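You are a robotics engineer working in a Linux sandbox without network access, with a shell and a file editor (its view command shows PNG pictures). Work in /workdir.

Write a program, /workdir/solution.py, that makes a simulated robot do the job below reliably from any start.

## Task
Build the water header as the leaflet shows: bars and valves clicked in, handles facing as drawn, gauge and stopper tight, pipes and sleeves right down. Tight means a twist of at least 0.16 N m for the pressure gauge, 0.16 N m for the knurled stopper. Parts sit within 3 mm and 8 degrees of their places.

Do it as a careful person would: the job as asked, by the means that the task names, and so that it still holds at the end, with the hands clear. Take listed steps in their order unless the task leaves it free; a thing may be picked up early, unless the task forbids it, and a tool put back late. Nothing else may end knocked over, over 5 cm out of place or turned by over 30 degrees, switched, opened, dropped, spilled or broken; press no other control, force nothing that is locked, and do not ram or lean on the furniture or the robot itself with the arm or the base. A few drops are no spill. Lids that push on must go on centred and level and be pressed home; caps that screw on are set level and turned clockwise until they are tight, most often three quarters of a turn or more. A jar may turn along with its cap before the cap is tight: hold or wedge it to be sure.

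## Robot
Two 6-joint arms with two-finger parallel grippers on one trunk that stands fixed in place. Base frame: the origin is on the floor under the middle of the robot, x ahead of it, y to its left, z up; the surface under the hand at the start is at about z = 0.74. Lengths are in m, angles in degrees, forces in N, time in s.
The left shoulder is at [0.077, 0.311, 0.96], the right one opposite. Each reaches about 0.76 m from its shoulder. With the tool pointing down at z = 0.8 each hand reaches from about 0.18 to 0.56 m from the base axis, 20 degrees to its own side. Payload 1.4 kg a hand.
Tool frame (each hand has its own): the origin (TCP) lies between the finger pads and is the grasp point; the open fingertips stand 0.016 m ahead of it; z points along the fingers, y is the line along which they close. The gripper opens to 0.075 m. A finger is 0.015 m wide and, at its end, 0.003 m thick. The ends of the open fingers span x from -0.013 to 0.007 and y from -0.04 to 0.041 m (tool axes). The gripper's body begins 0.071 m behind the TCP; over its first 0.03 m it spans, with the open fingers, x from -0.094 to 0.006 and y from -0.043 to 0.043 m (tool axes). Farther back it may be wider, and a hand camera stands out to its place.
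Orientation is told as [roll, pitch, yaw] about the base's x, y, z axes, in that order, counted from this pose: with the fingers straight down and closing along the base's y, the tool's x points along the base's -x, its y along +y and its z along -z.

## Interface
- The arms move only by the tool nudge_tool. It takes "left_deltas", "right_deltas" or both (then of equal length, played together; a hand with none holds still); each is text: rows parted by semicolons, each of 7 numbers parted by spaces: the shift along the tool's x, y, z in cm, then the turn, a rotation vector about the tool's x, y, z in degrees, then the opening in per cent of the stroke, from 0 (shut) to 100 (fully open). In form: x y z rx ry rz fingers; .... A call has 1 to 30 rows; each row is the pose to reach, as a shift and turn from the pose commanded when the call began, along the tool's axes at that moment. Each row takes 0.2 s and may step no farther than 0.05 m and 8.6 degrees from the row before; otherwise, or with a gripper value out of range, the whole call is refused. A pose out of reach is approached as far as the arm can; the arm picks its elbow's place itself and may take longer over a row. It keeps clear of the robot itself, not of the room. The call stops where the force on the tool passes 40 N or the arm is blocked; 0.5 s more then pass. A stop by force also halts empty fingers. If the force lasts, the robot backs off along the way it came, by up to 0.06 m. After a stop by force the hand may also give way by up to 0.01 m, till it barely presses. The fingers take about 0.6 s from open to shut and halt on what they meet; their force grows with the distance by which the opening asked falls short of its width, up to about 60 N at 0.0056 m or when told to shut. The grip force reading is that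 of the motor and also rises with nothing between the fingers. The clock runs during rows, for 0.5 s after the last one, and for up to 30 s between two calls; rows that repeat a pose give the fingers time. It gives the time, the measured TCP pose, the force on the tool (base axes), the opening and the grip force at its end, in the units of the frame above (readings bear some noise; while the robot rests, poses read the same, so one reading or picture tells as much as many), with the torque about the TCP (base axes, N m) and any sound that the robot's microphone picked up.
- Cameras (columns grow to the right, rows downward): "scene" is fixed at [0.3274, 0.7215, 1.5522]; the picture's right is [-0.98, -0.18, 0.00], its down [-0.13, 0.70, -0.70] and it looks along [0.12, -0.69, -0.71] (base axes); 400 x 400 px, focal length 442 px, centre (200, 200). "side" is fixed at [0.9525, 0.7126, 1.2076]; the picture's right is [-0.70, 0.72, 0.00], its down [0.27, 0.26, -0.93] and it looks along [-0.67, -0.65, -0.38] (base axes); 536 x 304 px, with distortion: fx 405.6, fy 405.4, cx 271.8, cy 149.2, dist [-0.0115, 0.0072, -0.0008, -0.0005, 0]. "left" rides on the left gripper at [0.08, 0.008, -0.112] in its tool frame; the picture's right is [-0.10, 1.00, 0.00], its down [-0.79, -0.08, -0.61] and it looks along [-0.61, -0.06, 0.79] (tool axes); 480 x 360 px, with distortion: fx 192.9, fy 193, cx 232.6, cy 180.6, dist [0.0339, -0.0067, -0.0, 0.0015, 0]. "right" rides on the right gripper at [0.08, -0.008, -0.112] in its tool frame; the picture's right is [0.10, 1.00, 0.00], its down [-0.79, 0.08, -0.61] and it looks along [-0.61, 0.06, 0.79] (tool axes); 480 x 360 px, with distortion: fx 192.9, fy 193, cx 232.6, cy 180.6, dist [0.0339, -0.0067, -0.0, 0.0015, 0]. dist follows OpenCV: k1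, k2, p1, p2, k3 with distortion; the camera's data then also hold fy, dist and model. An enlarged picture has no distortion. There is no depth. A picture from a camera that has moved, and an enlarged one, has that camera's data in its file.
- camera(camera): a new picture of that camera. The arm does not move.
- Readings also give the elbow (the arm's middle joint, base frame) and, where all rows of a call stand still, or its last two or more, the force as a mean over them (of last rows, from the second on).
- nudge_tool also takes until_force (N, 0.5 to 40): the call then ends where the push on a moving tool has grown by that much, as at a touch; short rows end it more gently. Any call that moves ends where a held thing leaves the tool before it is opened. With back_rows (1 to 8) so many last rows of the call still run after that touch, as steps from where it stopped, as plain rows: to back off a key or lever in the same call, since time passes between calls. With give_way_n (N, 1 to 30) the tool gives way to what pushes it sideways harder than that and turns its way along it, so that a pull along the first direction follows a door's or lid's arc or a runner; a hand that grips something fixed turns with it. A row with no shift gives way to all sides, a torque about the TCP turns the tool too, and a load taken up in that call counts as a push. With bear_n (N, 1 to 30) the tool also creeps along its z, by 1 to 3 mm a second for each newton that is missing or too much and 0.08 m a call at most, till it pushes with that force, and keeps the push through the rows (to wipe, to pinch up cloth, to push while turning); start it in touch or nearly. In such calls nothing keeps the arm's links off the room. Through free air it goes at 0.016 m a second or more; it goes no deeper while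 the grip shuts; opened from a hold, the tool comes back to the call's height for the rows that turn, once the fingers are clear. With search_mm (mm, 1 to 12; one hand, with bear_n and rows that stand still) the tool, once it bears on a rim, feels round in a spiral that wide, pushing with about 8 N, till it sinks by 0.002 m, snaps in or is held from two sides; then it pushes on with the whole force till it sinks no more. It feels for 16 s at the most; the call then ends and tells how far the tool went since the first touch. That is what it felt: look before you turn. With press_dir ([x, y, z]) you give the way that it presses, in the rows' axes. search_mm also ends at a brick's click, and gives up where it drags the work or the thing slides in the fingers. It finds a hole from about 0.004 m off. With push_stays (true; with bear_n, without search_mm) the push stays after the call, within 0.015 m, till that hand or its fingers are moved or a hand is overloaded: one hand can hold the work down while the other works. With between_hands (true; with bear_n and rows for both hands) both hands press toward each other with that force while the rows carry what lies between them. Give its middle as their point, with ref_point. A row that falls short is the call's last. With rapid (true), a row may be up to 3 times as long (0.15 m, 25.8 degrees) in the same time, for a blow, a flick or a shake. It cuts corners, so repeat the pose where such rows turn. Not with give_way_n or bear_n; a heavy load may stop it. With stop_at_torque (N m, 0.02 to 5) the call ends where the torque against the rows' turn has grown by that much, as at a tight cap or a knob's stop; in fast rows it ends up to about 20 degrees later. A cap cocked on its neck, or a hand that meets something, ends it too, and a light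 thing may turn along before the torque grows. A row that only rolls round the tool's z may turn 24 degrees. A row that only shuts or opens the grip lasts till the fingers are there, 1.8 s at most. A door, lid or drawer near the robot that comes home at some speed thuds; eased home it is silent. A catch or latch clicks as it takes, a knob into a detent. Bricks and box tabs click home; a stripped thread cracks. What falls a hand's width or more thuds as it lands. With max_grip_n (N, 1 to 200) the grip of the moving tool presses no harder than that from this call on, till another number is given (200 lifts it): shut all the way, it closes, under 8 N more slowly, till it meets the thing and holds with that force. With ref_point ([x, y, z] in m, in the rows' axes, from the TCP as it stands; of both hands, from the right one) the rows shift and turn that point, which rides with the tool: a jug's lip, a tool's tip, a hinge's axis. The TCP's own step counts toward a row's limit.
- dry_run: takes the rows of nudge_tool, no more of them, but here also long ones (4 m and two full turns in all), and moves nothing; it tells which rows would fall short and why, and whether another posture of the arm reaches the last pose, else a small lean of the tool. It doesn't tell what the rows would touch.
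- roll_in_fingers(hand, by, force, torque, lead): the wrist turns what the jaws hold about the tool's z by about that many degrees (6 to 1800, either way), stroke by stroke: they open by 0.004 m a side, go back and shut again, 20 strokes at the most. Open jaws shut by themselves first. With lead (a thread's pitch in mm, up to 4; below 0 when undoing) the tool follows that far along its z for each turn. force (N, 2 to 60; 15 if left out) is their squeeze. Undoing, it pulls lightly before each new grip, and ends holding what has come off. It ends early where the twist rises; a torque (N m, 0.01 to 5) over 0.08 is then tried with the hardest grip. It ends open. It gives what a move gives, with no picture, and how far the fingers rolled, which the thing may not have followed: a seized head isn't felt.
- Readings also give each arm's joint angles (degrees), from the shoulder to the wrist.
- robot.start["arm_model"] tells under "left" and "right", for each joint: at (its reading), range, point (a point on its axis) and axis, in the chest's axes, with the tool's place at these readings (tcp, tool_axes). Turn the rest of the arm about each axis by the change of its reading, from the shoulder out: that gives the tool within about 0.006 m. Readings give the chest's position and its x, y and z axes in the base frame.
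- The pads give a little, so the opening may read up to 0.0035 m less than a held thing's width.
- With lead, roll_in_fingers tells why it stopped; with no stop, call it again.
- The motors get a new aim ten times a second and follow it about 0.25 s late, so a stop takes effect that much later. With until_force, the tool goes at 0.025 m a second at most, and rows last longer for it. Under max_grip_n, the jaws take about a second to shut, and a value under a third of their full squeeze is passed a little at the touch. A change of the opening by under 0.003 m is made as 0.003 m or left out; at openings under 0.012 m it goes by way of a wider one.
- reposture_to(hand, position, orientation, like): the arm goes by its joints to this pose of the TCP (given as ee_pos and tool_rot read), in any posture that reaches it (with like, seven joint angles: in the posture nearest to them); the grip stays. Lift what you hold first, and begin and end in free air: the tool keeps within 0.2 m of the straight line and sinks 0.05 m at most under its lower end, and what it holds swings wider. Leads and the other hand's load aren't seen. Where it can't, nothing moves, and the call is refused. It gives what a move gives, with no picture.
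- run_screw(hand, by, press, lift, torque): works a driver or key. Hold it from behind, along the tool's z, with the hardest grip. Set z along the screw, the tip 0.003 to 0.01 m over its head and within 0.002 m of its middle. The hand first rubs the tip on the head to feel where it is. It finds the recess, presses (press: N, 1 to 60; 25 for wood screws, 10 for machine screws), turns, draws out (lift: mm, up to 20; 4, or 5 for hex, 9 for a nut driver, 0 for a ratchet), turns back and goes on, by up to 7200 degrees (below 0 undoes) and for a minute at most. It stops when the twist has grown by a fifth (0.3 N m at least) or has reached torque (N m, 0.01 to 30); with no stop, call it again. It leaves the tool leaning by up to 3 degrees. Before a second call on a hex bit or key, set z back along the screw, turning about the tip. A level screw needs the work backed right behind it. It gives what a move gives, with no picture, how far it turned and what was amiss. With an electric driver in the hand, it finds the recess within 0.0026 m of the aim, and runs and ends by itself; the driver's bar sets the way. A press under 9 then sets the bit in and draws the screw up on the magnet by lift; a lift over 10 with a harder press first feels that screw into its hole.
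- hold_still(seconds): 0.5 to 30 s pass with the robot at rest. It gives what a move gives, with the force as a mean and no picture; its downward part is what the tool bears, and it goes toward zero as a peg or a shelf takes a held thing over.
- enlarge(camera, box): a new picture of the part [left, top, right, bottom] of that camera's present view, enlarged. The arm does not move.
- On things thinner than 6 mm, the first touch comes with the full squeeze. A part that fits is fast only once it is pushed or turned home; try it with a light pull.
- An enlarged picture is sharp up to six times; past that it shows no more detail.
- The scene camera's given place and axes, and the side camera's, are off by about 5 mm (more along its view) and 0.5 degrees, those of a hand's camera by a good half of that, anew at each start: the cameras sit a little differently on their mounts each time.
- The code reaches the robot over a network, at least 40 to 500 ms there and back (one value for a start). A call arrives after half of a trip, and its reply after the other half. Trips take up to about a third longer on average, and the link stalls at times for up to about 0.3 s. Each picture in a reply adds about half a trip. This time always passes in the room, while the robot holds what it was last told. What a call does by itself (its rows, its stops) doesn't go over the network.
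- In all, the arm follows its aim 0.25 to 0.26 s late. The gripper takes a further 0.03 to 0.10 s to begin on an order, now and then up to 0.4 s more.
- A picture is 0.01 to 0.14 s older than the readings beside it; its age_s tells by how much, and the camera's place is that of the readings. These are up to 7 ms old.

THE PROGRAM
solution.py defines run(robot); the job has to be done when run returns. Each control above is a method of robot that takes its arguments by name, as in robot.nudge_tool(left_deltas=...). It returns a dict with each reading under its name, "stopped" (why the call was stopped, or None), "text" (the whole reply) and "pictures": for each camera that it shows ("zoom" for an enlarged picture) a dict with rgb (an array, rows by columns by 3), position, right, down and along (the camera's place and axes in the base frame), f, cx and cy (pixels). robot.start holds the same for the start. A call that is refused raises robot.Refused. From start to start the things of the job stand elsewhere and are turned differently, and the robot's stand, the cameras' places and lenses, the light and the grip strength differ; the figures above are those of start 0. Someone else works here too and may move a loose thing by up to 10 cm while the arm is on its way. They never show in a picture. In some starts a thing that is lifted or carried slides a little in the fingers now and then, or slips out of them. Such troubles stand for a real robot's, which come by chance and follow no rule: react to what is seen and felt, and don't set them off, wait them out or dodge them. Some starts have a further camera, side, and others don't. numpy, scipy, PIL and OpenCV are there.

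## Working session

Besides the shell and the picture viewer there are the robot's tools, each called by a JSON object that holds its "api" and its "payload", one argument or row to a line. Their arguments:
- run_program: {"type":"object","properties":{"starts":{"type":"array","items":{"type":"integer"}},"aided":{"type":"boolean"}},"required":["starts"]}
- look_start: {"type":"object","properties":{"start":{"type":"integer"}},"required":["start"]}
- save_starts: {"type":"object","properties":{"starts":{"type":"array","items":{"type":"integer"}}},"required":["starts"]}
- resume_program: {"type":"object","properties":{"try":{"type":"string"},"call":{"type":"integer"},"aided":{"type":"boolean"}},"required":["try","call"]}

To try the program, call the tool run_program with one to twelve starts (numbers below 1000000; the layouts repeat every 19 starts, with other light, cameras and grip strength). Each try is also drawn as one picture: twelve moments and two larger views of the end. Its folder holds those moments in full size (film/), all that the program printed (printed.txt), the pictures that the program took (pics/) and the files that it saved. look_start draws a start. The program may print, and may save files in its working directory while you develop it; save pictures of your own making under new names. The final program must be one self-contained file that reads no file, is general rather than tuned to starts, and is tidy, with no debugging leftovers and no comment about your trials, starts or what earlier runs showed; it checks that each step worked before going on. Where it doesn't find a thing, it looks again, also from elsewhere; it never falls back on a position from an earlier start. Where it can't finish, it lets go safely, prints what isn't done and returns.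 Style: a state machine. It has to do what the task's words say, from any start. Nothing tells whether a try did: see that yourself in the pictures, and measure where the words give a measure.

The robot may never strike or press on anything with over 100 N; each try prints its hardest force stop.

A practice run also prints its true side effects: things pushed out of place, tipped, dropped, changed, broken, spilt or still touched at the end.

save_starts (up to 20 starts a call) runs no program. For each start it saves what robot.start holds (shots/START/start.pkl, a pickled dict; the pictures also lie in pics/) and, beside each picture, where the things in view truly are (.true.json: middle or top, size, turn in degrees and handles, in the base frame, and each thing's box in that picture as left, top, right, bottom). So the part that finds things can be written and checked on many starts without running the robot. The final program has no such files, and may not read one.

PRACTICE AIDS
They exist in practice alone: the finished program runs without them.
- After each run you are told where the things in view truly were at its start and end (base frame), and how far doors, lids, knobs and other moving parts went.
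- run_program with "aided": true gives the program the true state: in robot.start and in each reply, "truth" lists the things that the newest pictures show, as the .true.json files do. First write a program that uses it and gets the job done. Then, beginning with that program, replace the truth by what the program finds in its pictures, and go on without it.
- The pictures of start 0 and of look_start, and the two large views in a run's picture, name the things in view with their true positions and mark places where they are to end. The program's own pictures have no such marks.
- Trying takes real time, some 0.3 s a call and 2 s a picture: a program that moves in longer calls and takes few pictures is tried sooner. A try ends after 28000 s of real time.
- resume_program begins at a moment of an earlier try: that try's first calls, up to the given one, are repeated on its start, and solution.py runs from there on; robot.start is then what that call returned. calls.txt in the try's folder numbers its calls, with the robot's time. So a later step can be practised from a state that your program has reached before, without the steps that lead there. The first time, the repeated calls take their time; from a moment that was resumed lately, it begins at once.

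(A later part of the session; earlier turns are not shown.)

```bash
cd /workdir && ls && wc -l src/*.py
```

```text
L
M
S
T
TR
bak
build.py
data
debug.py
dev.py
ed.py
exp
pics
runs
shots
solution.py
src
start0
tmp
## 02:00 29 Dec: tint BEFORE mount fit (was a bug); lane(); clicks count; right_up; doubted queue; robust find_board/tray
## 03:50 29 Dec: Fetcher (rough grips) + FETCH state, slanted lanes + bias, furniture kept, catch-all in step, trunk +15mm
   127 src/00_head.py
   269 src/10_solids.py
    80 src/15_shapes.py
   319 src/20_arm.py
    40 src/25_colours.py
   304 src/30_vision.py
   207 src/35_finder.py
    73 src/40_plan.py
   390 src/42_kinds.py
   272 src/45_cell.py
   157 src/50_chart.py
   397 src/60_skills.py
   252 src/70_job.py
  2887 total
```

```bash
cd /workdir && cat src/00_head.py src/15_shapes.py src/20_arm.py
```

```text
"""Builds the water header of the leaflet with two arms and their hand cameras.

Every thing on the bench has a simple solid model. The models are fitted to the
edges in the pictures, which tells where the parts, the board and the hands
truly are. A state machine then takes the parts through the leaflet's steps.
"""
from contextlib import contextmanager, suppress
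from copy import copy
from dataclasses import dataclass, replace
from enum import Enum
from functools import cached_property
from itertools import chain, combinations, product, zip_longest

import numpy as np
import cv2
from scipy.spatial import ConvexHull
from scipy.spatial.transform import Rotation

MM = 0.001
DEG = np.pi / 180
HANDS = ("left", "right")
X, Y, Z = np.eye(3)
BENCH_Z = 0.74
RNG = np.random.default_rng(0)


# ---------------------------------------------------------------- poses

def norm(v):
    return np.sqrt((np.asarray(v) ** 2).sum(-1))


def unit(v):
    return np.asarray(v) / np.maximum(norm(v), 1e-12)[..., None]


def turn(vector):
    """Rotation matrices of rotation vectors."""
    angle = norm(vector)[..., None, None]
    skew = np.cross(np.eye(3), unit(vector)[..., None, :])
    return np.eye(3) + np.sin(angle) * skew + (1 - np.cos(angle)) * skew @ skew


def turn_vector(matrix):
    return Rotation.from_matrix(matrix.reshape(-1, 3, 3)).as_rotvec().reshape(matrix.shape[:-1])


def transposed(matrix):
    return np.swapaxes(matrix, -1, -2)


def turn_onto(a, b):
    """The shortest rotation that takes direction a to direction b."""
    axis = np.cross(a, b)
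    return turn(unit(axis) * np.arctan2(norm(axis), (a * b).sum(-1))[..., None])


def angle_between(a, b):
    return np.arctan2(norm(np.cross(a, b)), (a * b).sum(-1))


def wrap(angle):
    return (angle + np.pi) % (2 * np.pi) - np.pi


def pose(place=(0, 0, 0), axes=np.eye(3)):
    place, axes = np.asarray(place, float), np.asarray(axes)
    out = np.zeros(np.broadcast_shapes(place.shape[:-1], axes.shape[:-2]) + (4, 4))
    out[..., :3, :3], out[..., :3, 3], out[..., 3, 3] = axes, place, 1
    return out


def spun(angle):
    return pose(axes=turn(np.multiply.outer(angle, Z)))


def inverse(frame):
    return np.linalg.inv(frame)


def carry(frame, points):
    """Points given in a frame, told in that frame's parent."""
    points = np.asarray(points, float)
    if points.ndim == 1:
        return frame[..., :3, :3] @ points + frame[..., :3, 3]
    return points @ transposed(frame[..., :3, :3]) + frame[..., None, :3, 3]


def shifted(frame, shift):
    return pose(shift) @ frame


def twist_about(twist, centre):
    """The motion that turns by twist[3:] about a centre and shifts by twist[:3]."""
    axes = turn(twist[..., 3:])
    return pose(centre + twist[..., :3] - (axes @ centre[..., None])[..., 0], axes)


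def turned(frame, vector, centre):
    vector = np.asarray(vector, float)
    return twist_about(np.concatenate([0 * vector, vector], -1), centre) @ frame


def difference(new, old):
    """Shift and turn from one pose to another, in base axes."""
    return np.concatenate([(new - old)[..., :3, 3], turn_vector(new[..., :3, :3] @ transposed(old[..., :3, :3]))], -1)


def blend(a, b, share):
    step = difference(b, a) * np.asarray(share)[..., None]
    return pose(a[:3, 3] + step[..., :3], turn(step[..., 3:]) @ a[:3, :3])


def twist_pose(twist):
    return pose(twist[..., :3], turn(twist[..., 3:]))


def doubt(across, up, lean, spin):
    """Covariance of a pose from its spreads in mm and degrees."""
    return np.diag(np.r_[np.array([across, across, up]) * MM, np.array([lean, lean, spin]) * DEG] ** 2)


def turned_doubt(cov, axes):
    both = np.kron(np.eye(2), axes)
    return both @ cov @ both.T


# ---------------------------------------------------------------- the things of the job (mm)

BAR_HALF = {BLUE: 110, RED: 85}
BAR_ROW = {BLUE: -40.5, RED: 51.3}
BAR_SEAT = {BLUE: 22, RED: 42}
HOLE_DEPTH = 12 * MM


def board_shape():
    solids = [box(WOOD, (-95, 94.6), (-149.9, 149.9), (0, 11.4))]
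    solids += [rod(STEEL, 3.7, (11.4, 13.6), at=(x, y, 0), crisp=0.5) for x in (-83, 83) for y in (-138, 138)]
    for colour, half in BAR_HALF.items():
        x, seat = BAR_ROW[colour], BAR_SEAT[colour]
        for side, wall in ((1, 4), (-1, 18.2)):
            ys = (side * (half - 17), side * (half + 5))
            solids.append(box(colour, (x - 18.9, x + 18.9), ys, (11.4, seat - 0.5)))
            solids += [box(colour, (x + s * 15.3, x + s * 18.8), ys, (seat - 0.5, seat + 18.5)) for s in (-1, 1)]
            solids.append(box(colour, (x - 15.3, x + 15.3), (side * (half + 1), ys[1]), (seat - 0.5, seat + wall)))
    return Shape(solids)


def port_places(colour):
    return np.arange(BAR_HALF[colour] - 25, 50 - BAR_HALF[colour], -50)


def bar_shape(colour):
    half = BAR_HALF[colour]
    return Shape([box(BRASS, (-13.2, 13.2), (0.7 - half, half - 0.7), (-13.1, 13.3)),
                  rod(BRASS, 9.1, (half, half + 10), Y), rod(colour, 11.4, (half + 10, half + 25), Y),
                  box(colour, (-14.3, 14.3), (-25, 25), (-8, 8), 0.5),
                  nut(STEEL, 22.1, (14.3, 28), 30 - half), nut(SHADE, 11.7, (28, 28.1), 30 - half)]
                 + [rod(BRASS, 12.05, (14.3, 27.8), at=(0, y, 0), bore=8.1) for y in port_places(colour)])


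def valve_shape(colour):
    return Shape([rod(COPPER, 7.88, (0, 13.1)), nut(BRASS, 21.6, (13.1, 19.3)),
                  rod(BRASS, 12, (19.3, 42.8), crisp=0.6), rod(BRASS, 11.45, (42.8, 47.2)),
                  rod(BRASS, 5.6, (47.2, 65)), rod(BRASS, 4.5, (65, 67.2), crisp=0.5),
                  rod(STEEL, 4, (-18.8, -10), X, (0, 0, 31.7), crisp=0.5),
                  box(colour, (-23, -18.8), (-13.6, 13.6), (26.9, 36.5))])


BOARD = board_shape()
BARS = {colour: bar_shape(colour) for colour in (RED, BLUE)}
VALVES = {colour: valve_shape(colour) for colour in (RED, BLUE)}
PIPES = {colour: Shape([rod(colour, 7.9, (0, 79.7), bore=5.9)]) for colour in (RED, BLUE)}
SLEEVE = Shape([rod(COPPER, 9.55, (0, 15.7), bore=8.7)])
STOPPER = Shape([rod(BRASS, 6.4, (0.4, 10.2)), rod(BRASS, 9.8, (10.2, 15.1)), rod(BRASS, 14.6, (15.1, 29.5))])
GAUGE = Shape([rod(BRASS, 6.4, (-0.8, 10.1)), rod(BRASS, 8.7, (10.1, 21), crisp=0.3), rod(DARK, 23.55, (21, 41.7)),
               rod(PALE, 21.4, (41.7, 41.9))])
PARTS_TRAY = Shape([box(WOOD, (-100, 110), (-125, 125), (0, 15.7))]
                   + [rod(SHADE, 8.55, (15.7, 15.8), at=(0, y, 0)) for y in range(-100, 101, 50)]
                   + [rod(SHADE, 7.25, (15.7, 15.8), at=(75, y, 0)) for y in (-50, 50)])
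PIPE_TRAY = Shape([box(WOOD, (-105, 105), (-125, 125), (0, 15.7))])
FULL_PIPE_TRAY = Shape(PIPE_TRAY.solids + [rod(RED if y < 0 else BLUE, 7.9, (15.7, 95.7), at=(75, y, 0))
                                           for y in range(-100, 101, 50)])
LEAFLET = Shape([block(PAPER, [(x, y, z) for x, z in ((2, 5), (152, 264), (152, 5)) for y in (-210, 210)])])
UNKNOWN = Shape([box(ANY, (-35, 35), (-35, 35), (-15, 45), 0)])
BENCH_TOP = Shape([box(BENCH, (0, 1100), (-700, 800), (-40, 0), 0)])
RACK = Shape([box(BLUE, (-70, 450), (-900, -580), (-200, 700), 0)])
BOARD_SPAN = np.array([[-0.11, -0.163], [0.11, 0.163]])
BENCH_SPAN = np.array([[-0.33, -0.58], [0.36, 0.58]])


def finger_shape(side):
    """One finger, with its pad in the plane y = 0 of the tool frame."""
    levels = ((15.7, 5.4, -6.5, 0, 2.8), (-8, 4.7, -25.8, 0.3, 7.4), (-39, 6.3, -57.4, 3.3, 18.4),
              (-54, 6.5, -94, 3.3, 23), (-68, 6.5, -94, 3.3, 23))
    return Shape([block(DARK, [(x, side * y, z) for z, front, back, inner, outer in levels[i:i + 2]
                               for x in (front, back) for y in (inner, outer)], float(i < 2)) for i in range(4)])


FINGERS = {side: finger_shape(side) for side in (-1, 1)}
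PALM = Shape([box(DARK, (-94, 7), (-43, 43), (-86, -58), 0), rod(DARK, 31, (-195, -86), at=(-44, 0, 0), crisp=0)])
CAMERA_BOX = Shape([box(DARK, (-15, 98), (-20, 20), (-137, -119), 0)])
WRIST_MOTOR = Shape([rod(DARK, 34, (-98, 0), X, crisp=0), box(DARK, (-70, 35), (-35, 35), (-105, -25), 0)])
LINKS = [Shape([rod(PALE, 42, (-30, length + 30), crisp=0)]) for length in (264, 252)]
TRUNK = Shape([box(DARK, (-165, 165), (-420, 420), (775, 912), 0), rod(DARK, 55, (900, 1600), crisp=0)])


# ---------------------------------------------------------------- arms

SHOULDER = {"left": np.array([0.06, 0.3, 0.96]), "right": np.array([0.06, -0.3, 0.96])}
LENGTHS, OUTSET, BEND = np.array([0.264, 0.25224, 0.074]), 0.02, np.arctan2(0.06, 0.245)
WRIST_TO_TCP = np.array([0.044, 0, 0.1663])
LOWEST, HIGHEST = np.array([[-148, -88, 22, -88, -88, -118], [148, 118, 175, 88, 88, 118]]) * DEG
DRAG = np.array([0.42, 1.4, 0.8, 0.9, 0.78, 0.72]) * DEG
STICKING = np.array([0.45, 2.5, 1.6, 1.35, 1.0, 1.0]) * DEG
TAP_GAIN = np.array([1.0, 1.0, 0.8, 1.4, 2.3, 2.3])
TAP_SCATTER = np.array([0.12, 0.2, 0.4, 0.14, 0.09, 0.12]) * DEG
STIFFNESS = np.array([80.0, 80, 80, 10, 10, 10])
DOWN = np.diag([-1.0, 1, -1])
STROKE = 0.075
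CAMERA = {"left": pose([0.08, 0.0078, -0.1115], turn([-0.49637, -0.54774, 1.60173])),
          "right": pose([0.08, -0.0078, -0.1106], turn([-0.53366, -0.48375, 1.41556]))}


def link_slopes(q):
    return np.cumsum(q[..., 1:4], -1) - [0, BEND, 0]


def link_frames(hand, q):
    """Frames of the upper arm, the forearm, the wrist and the tool for joint angles q."""
    swing, slopes = turn(q[..., :1] * Z), link_slopes(q)
    upper, fore, wrist = (swing @ turn(slopes[..., i, None] * Y) for i in range(3))
    shoulder = SHOULDER[hand] + OUTSET * swing[..., 0]
    elbow = shoulder + LENGTHS[0] * upper[..., 2]
    centre = elbow + LENGTHS[1] * fore[..., 2] + LENGTHS[2] * wrist[..., 2]
    tool = wrist @ turn(q[..., 4:5] * X) @ turn(q[..., 5:] * Z)
    return pose(shoulder, upper), pose(elbow, fore), pose(centre, wrist), pose(centre + tool @ WRIST_TO_TCP, tool)


def tool_frame(hand, q):
    return link_frames(hand, q)[3]


def joint_angles(hand, frames):
    """Joint angles for tool frames; a frame out of reach gets a straight elbow, which is past its limit."""
    axes = frames[..., :3, :3]
    centre = frames[..., :3, 3] - axes @ WRIST_TO_TCP - SHOULDER[hand]
    swing = np.arctan2(centre[..., 1], centre[..., 0])
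    axes = turn(-swing[..., None] * Z) @ axes
    pitch = np.arctan2(axes[..., 0, 2], axes[..., 2, 2]) % (2 * np.pi)
    out = norm(centre[..., :2]) - OUTSET - LENGTHS[2] * np.sin(pitch)
    up = centre[..., 2] - LENGTHS[2] * np.cos(pitch)
    upper, fore = LENGTHS[:2]
    elbow = np.arccos(np.clip((out ** 2 + up ** 2 - upper ** 2 - fore ** 2) / (2 * upper * fore), -1, 1))
    lift = np.arctan2(out, up) - np.arctan2(fore * np.sin(elbow), upper + fore * np.cos(elbow))
    return np.stack([swing, lift, elbow + BEND, pitch - lift - elbow - BEND,
                     np.arcsin(np.clip(-axes[..., 1, 2], -1, 1)), np.arctan2(axes[..., 1, 0], axes[..., 1, 1])], -1)


def slack(q):
    """How far the joints are from their nearest limit."""
    return np.minimum(q - LOWEST, HIGHEST - q).min(-1)


def leaning(place, azimuth, tilt):
    """A tool frame whose fingers lean from straight down by tilt, towards an azimuth."""
    return pose(place, turn(np.multiply.outer(azimuth, Z)) @ turn(np.multiply.outer(-tilt, Y)) @ DOWN)


class Calibration:
    """A Kalman filter for how the true hand differs from the motors' readings.

    Its state: a twist of the arm's base; the joints' offsets, slopes and play; the links' sag;
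    a twist at the tool, and a second one there that fades as the arm moves on.
    """

    SPREAD = np.r_[np.array([11, 11, 2]) * MM, np.array([0.3, 0.3, 1]) * DEG, [2 * DEG] * 6, [0.5 * DEG] * 9, [0.03 * DEG] * 6,
                   [1.5 * MM] * 3, [0.3 * DEG] * 3, [1.4 * MM] * 3, [0.3 * DEG] * 3]
    MIDDLE = np.array([0, 30, 80, 30, 0, 0]) * DEG

    def __init__(self, hand):
        self.hand, self.state, self.cov = hand, 0 * self.SPREAD, np.diag(self.SPREAD ** 2)
        self.state[21], self.flank = 0.07 * DEG, np.zeros(6)
        tips = self.slope(self.MIDDLE + [0, 0, 0, 40 * DEG, 0, 0], np.zeros(3))[:3]
        self.cov -= self.cov @ tips.T @ np.linalg.solve(tips @ self.cov @ tips.T + (7 * MM) ** 2 * np.eye(3), tips @ self.cov)

    def errors(self, q, state):
        out = state[..., 6:12] + state[..., 12:18] * (q - self.MIDDLE) - state[..., 21:27] * self.flank
        out[..., 1:4] += state[..., 18:21] * (np.sin(link_slopes(q)) - 0.5)
        return out

    def ends(self, state):
        return twist_about(state[..., :6], SHOULDER[self.hand]), twist_pose(state[..., 27:33] + state[..., 33:])

    def frame(self, q, state=None):
        state = self.state if state is None else state
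        base, tool = self.ends(state)
        return base @ tool_frame(self.hand, q + self.errors(q, state)) @ tool

    def joints(self, frames):
        """The readings at which the hand truly is at these frames."""
        base, tool = self.ends(self.state)
        true = joint_angles(self.hand, inverse(base) @ frames @ inverse(tool))
        q = true - self.errors(true - self.state[6:12], self.state)
        q[..., 2] = np.where(true[..., 2] < BEND + 6 * DEG, 0, q[..., 2])
        return q

    def slope(self, q, point=PALM.middle):
        """How the hand's turn and a point on it change with the state."""
        moved = self.frame(q, self.state + 1e-5 * np.eye(len(self.state)))
        out = difference(moved, self.frame(q)).T / 1e-5
        out[:3] += np.cross(out[3:].T, self.frame(q)[:3, :3] @ point).T
        return out

    def doubt(self, q):
        slope = self.slope(q)
        return slope @ self.cov @ slope.T

    def advance(self, step):
        """Follows a step of the joints."""
        self.flank = np.clip(self.flank + step / (0.08 * DEG), -1, 1)
        keep = np.r_[np.ones(33), [np.exp(-abs(step).max() / (25 * DEG))] * 6]
        self.state = self.state * keep
        self.cov = self.cov * np.outer(keep, keep) + np.diag((1 - keep ** 2) * self.SPREAD ** 2)

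    def loosen(self, share):
        self.cov = self.cov + np.diag(np.r_[np.zeros(33), share * self.SPREAD[33:]] ** 2)

    def forget(self, share):
        self.cov = self.cov + np.diag((share * self.SPREAD) ** 2)

    def learn(self, q, twist, cov):
        """Takes in a fit that moved the palm by a twist and left this covariance."""
        before = self.doubt(q)
        gain = self.cov @ self.slope(q).T @ np.linalg.inv(before)
        self.state = self.state + gain @ twist
        self.cov = self.cov - 0.97 * gain @ (before - cov) @ gain.T


def probe_points():
    """Rows of point and radius that stand for the palm, and for the links in their own frames."""
    palm = PALM.solids[0].skin(11 * MM)
    motor = [(-0.044, 0, z, 0.036) for z in (-0.105, -0.135, -0.165)]
    bracket = [(x, 0, -0.122, 0.014) for x in (0, 0.02, 0.04, 0.06)] + [(0.085, 0, -0.123, 0.024)]
    links = [[(0, 0, z, 0.045) for z in np.linspace(0.1, 0.26, 3)], [(0, 0, z, 0.045) for z in np.linspace(0, 0.25, 6)],
             [(-0.04, 0, 0, 0.04), (-0.07, 0, 0, 0.04), (-0.04, 0, -0.05, 0.04)]]
    return [np.array(rows) for rows in links] + [np.vstack([np.c_[palm, [4 * MM] * len(palm)], motor, bracket])]


def finger_points():
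    tip, rest = (np.vstack([s.skin(step * MM) for s in solids])
                 for solids, step in ((FINGERS[1].solids[:1], 5), (FINGERS[1].solids[1:], 10)))
    points = np.vstack([tip, rest])
    return np.c_[points, np.clip(-0.05 * points[:, 2], 0, 3 * MM)]


PROBES, FINGER_PROBES = probe_points(), finger_points()


def hand_probes(opening):
    """Rows of point and radius that stand for a hand with its fingers at an opening."""
    return np.vstack([PROBES[3]] + [(FINGER_PROBES + [0, opening / 2, 0, 0]) * [1, side, 1, 1] for side in (-1, 1)])


class Arm:
    """One arm: its readings, the pose last commanded, and where its hand truly is."""

    def __init__(self, hand, reply):
        self.hand, self.model, self.camera, self.tint = hand, Calibration(hand), CAMERA[hand], np.zeros(3)
        self.palm = Body("palm", PALM, pose(), doubt(1, 1, 1, 1))
        self.fingers = [Body("finger", FINGERS[side], pose(), holder=self.palm) for side in (-1, 1)]
        self.limbs = [Body("limb", shape, pose()) for shape in LINKS + [WRIST_MOTOR, CAMERA_BOX]]
        self.held, self.grasp, self.weight, self.q, self.lens = None, None, 0.0, None, None
        self.lag, self.sticking, self.way = np.array([-DRAG, DRAG]), np.array([STICKING] * 2), np.zeros(6)
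        self.read(reply)
        self.sent, self.astray, self.opening = self.reading, True, self.width

    @property
    def frame(self):
        return self.palm.frame

    @property
    def eye(self):
        return carry(self.frame, self.camera[:3, 3])

    @property
    def bodies(self):
        return [self.palm] + self.fingers + self.limbs

    def read(self, reply):
        """Takes the joint angles that agree best with the rounded readings of the joints and of the tool."""
        self.angles, place, euler, self.width, self.force, self.torque = (
            np.array(reply[self.hand + "_" + name])
            for name in ("joint angles", "ee_pos", "tool_rot", "gripper_width", "ft_force", "torque"))
        side = -1 if self.hand == "left" else 1
        q = (np.delete(self.angles, 2) - [0, 0, 0, 0, 90, 0]) * [side, 1, 1, 1, side, side] * DEG
        told = pose(place, Rotation.from_euler("xyz", euler, degrees=True).as_matrix() @ DOWN)
        frame, weights = tool_frame(self.hand, q), np.array([9, 9, 9, 1, 1, 1])
        slope = difference(tool_frame(self.hand, q + 1e-5 * np.eye(6)), frame) / 1e-5 * weights
        self.take(q + np.linalg.solve(slope @ slope.T + np.eye(6), slope @ (difference(told, frame) * weights)))

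    def take(self, q):
        if self.q is not None:
            self.model.advance(q - self.q)
        self.reading, self.q = tool_frame(self.hand, q), q
        self.arrange(self.model.frame(q))

    def arrange(self, frame):
        """Puts the hand at a frame, with all that rides on it."""
        self.palm.frame = frame
        gap = self.width + (2 * MM if self.held else 0)
        for side, finger in zip((-1, 1), self.fingers):
            finger.frame = frame @ pose(side * gap / 2 * Y)
        for limb, place in zip(self.limbs, link_frames(self.hand, joint_angles(self.hand, frame))):
            limb.frame = place
        if self.held:
            self.held.put(frame @ inverse(self.grasp))

    def ghosts(self, frame):
        """Bodies that stand for the arm with its hand at a frame."""
        places = link_frames(self.hand, joint_angles(self.hand, frame)) + (frame,)
        return [Body("limb", body.shape, place) for body, place in zip(self.limbs + [self.palm], places)]

    def hold(self, part):
        self.held, part.holder, self.grasp = part, self.palm, inverse(part.frame) @ self.frame

    def let_go(self):
        if self.held:
            self.held.holder = None
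        self.held, self.weight = None, 0.0

    def probes(self, frames, opening, load=None):
        """Points and radii that stand for the arm at these tool frames, with a load given in tool axes."""
        hand = np.vstack([hand_probes(opening)] + ([] if load is None else [np.c_[load, 0 * load[:, 0]]]))
        groups = zip(link_frames(self.hand, joint_angles(self.hand, frames))[:3] + (frames,), PROBES[:3] + [hand])
        points, radii = zip(*((carry(frame, rows[:, :3]), rows[:, 3]) for frame, rows in groups))
        return np.concatenate(points, -2), np.concatenate(radii)

    def load(self):
        return carry(inverse(self.grasp), self.held.shape.skin(8 * MM)) if self.held else None

    def levers(self, q, point):
        """How far a point, given in tool axes, moves for each joint's turn."""
        q = q[..., None, :]
        return (carry(self.model.frame(q + 1e-5 * np.eye(6)), point) - carry(self.model.frame(q), point)) / 1e-5

    def strain(self, q, force, point):
        """How far the soft joints' aims must lie beyond them for the hand to push with a force at a point."""
        return self.levers(q, point) @ force / STIFFNESS

    def droop(self, q):
        """The strain that bears the load's weight."""
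        if not self.held:
            return 0 * q
        return self.strain(q, self.weight * Z, carry(inverse(self.grasp), self.held.shape.centroid))

    def aims(self, path):
        """Joint aims that make the dragging joints follow a path of readings; a joint that starts gets a kick."""
        way, out, last = np.zeros(6), [], self.q
        for i, q in enumerate(path):
            moving = abs(q - last) > 0.06 * DEG
            starting = moving & (np.sign(q - last) != way) & (abs(path[i:i + 4] - last).max(0) > DEG) & (i + 2 < len(path))
            way, last = np.where(moving, np.sign(q - last), way), np.where(moving, q, last)
            out.append(q + self.lag.mean(0) + way * np.where(starting, STICKING, (self.lag[1] - self.lag[0]) / 2))
        self.way = way
        return np.array(out) + self.droop(path)

    def learn_lag(self, aim, start):
        """After a free move: keeps how far each joint that moved has stayed behind its aim."""
        lag = aim - self.q - self.droop(self.q)
        for joint in np.nonzero((self.q - start) * self.way > 0.25 * DEG)[0]:
            way, drag = self.way[joint], DRAG[joint]
            side = int(way > 0)
            seen = np.clip(lag[joint], (way - 0.8) * drag, (way + 0.8) * drag)
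            self.lag[side, joint] += 0.4 * (seen - self.lag[side, joint])

    def rest(self):
        """The aims that leave each joint midway between the two ends of its friction."""
        return self.q + self.lag.mean(0) + self.droop(self.q)

    def miss(self, spot, target, sinking):
        """How far a frame that rides on the tool is off a target, and what each joint does about it.

        With sinking, both hold for the moment when the shoulder alone has lowered it to the target's level.
        """
        q = self.q.copy()
        for _ in range(3 if sinking else 1):
            frame = self.model.frame(q) @ spot
            slope = difference(self.model.frame(q + 1e-5 * np.eye(6)) @ spot, frame) / 1e-5
            error = difference(target, frame)
            q[1] += error[2] / slope[1, 2]
        if sinking:
            slope = slope - np.outer(slope[:, 2] / slope[1, 2], slope[1])
        return error, slope, q[1] - self.q[1]

    def correction(self, error, slope, joints):
        """The steps of those few joints that best undo an error, given how roughly each one steps."""
        best, least = None, np.inf
        for count in range(1, len(joints) + 1):
            for chosen in map(list, combinations(joints, count)):
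                some = slope[chosen]
                step = np.linalg.solve(some @ some.T + 1e-5 * np.eye(count), some @ error)
                step /= max(1, abs(step).max() / (1.3 * DEG))
                cost = norm(error - step @ some) ** 2 + 0.12 * ((TAP_SCATTER[chosen] * norm(some)) ** 2).sum()
                if cost < least:
                    best, least = step @ np.eye(6)[chosen], cost
        return best

    def rows(self, poses):
        """The text of rows for commanded poses."""
        steps = inverse(self.sent) @ poses
        numbers = np.c_[100 * steps[:, :3, 3], turn_vector(steps[:, :3, :3]) / DEG,
                        np.full(len(steps), np.clip(100 * self.opening / STROKE, 0, 100))]
        return ";".join(" ".join("%.3f" % n for n in row) for row in numbers)

    def paced(self, poses):
        """The same poses, with more put between wherever a step is too long for a row."""
        out, last = [], self.sent
        for frame in poses:
            step = difference(frame, last)
            count = int(max(norm(step[:3]) / 0.048, norm(step[3:]) / (8.2 * DEG))) + 1
            out.extend(blend(last, frame, np.arange(1, count + 1) / count))
            last = frame
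        return np.array(out)
```

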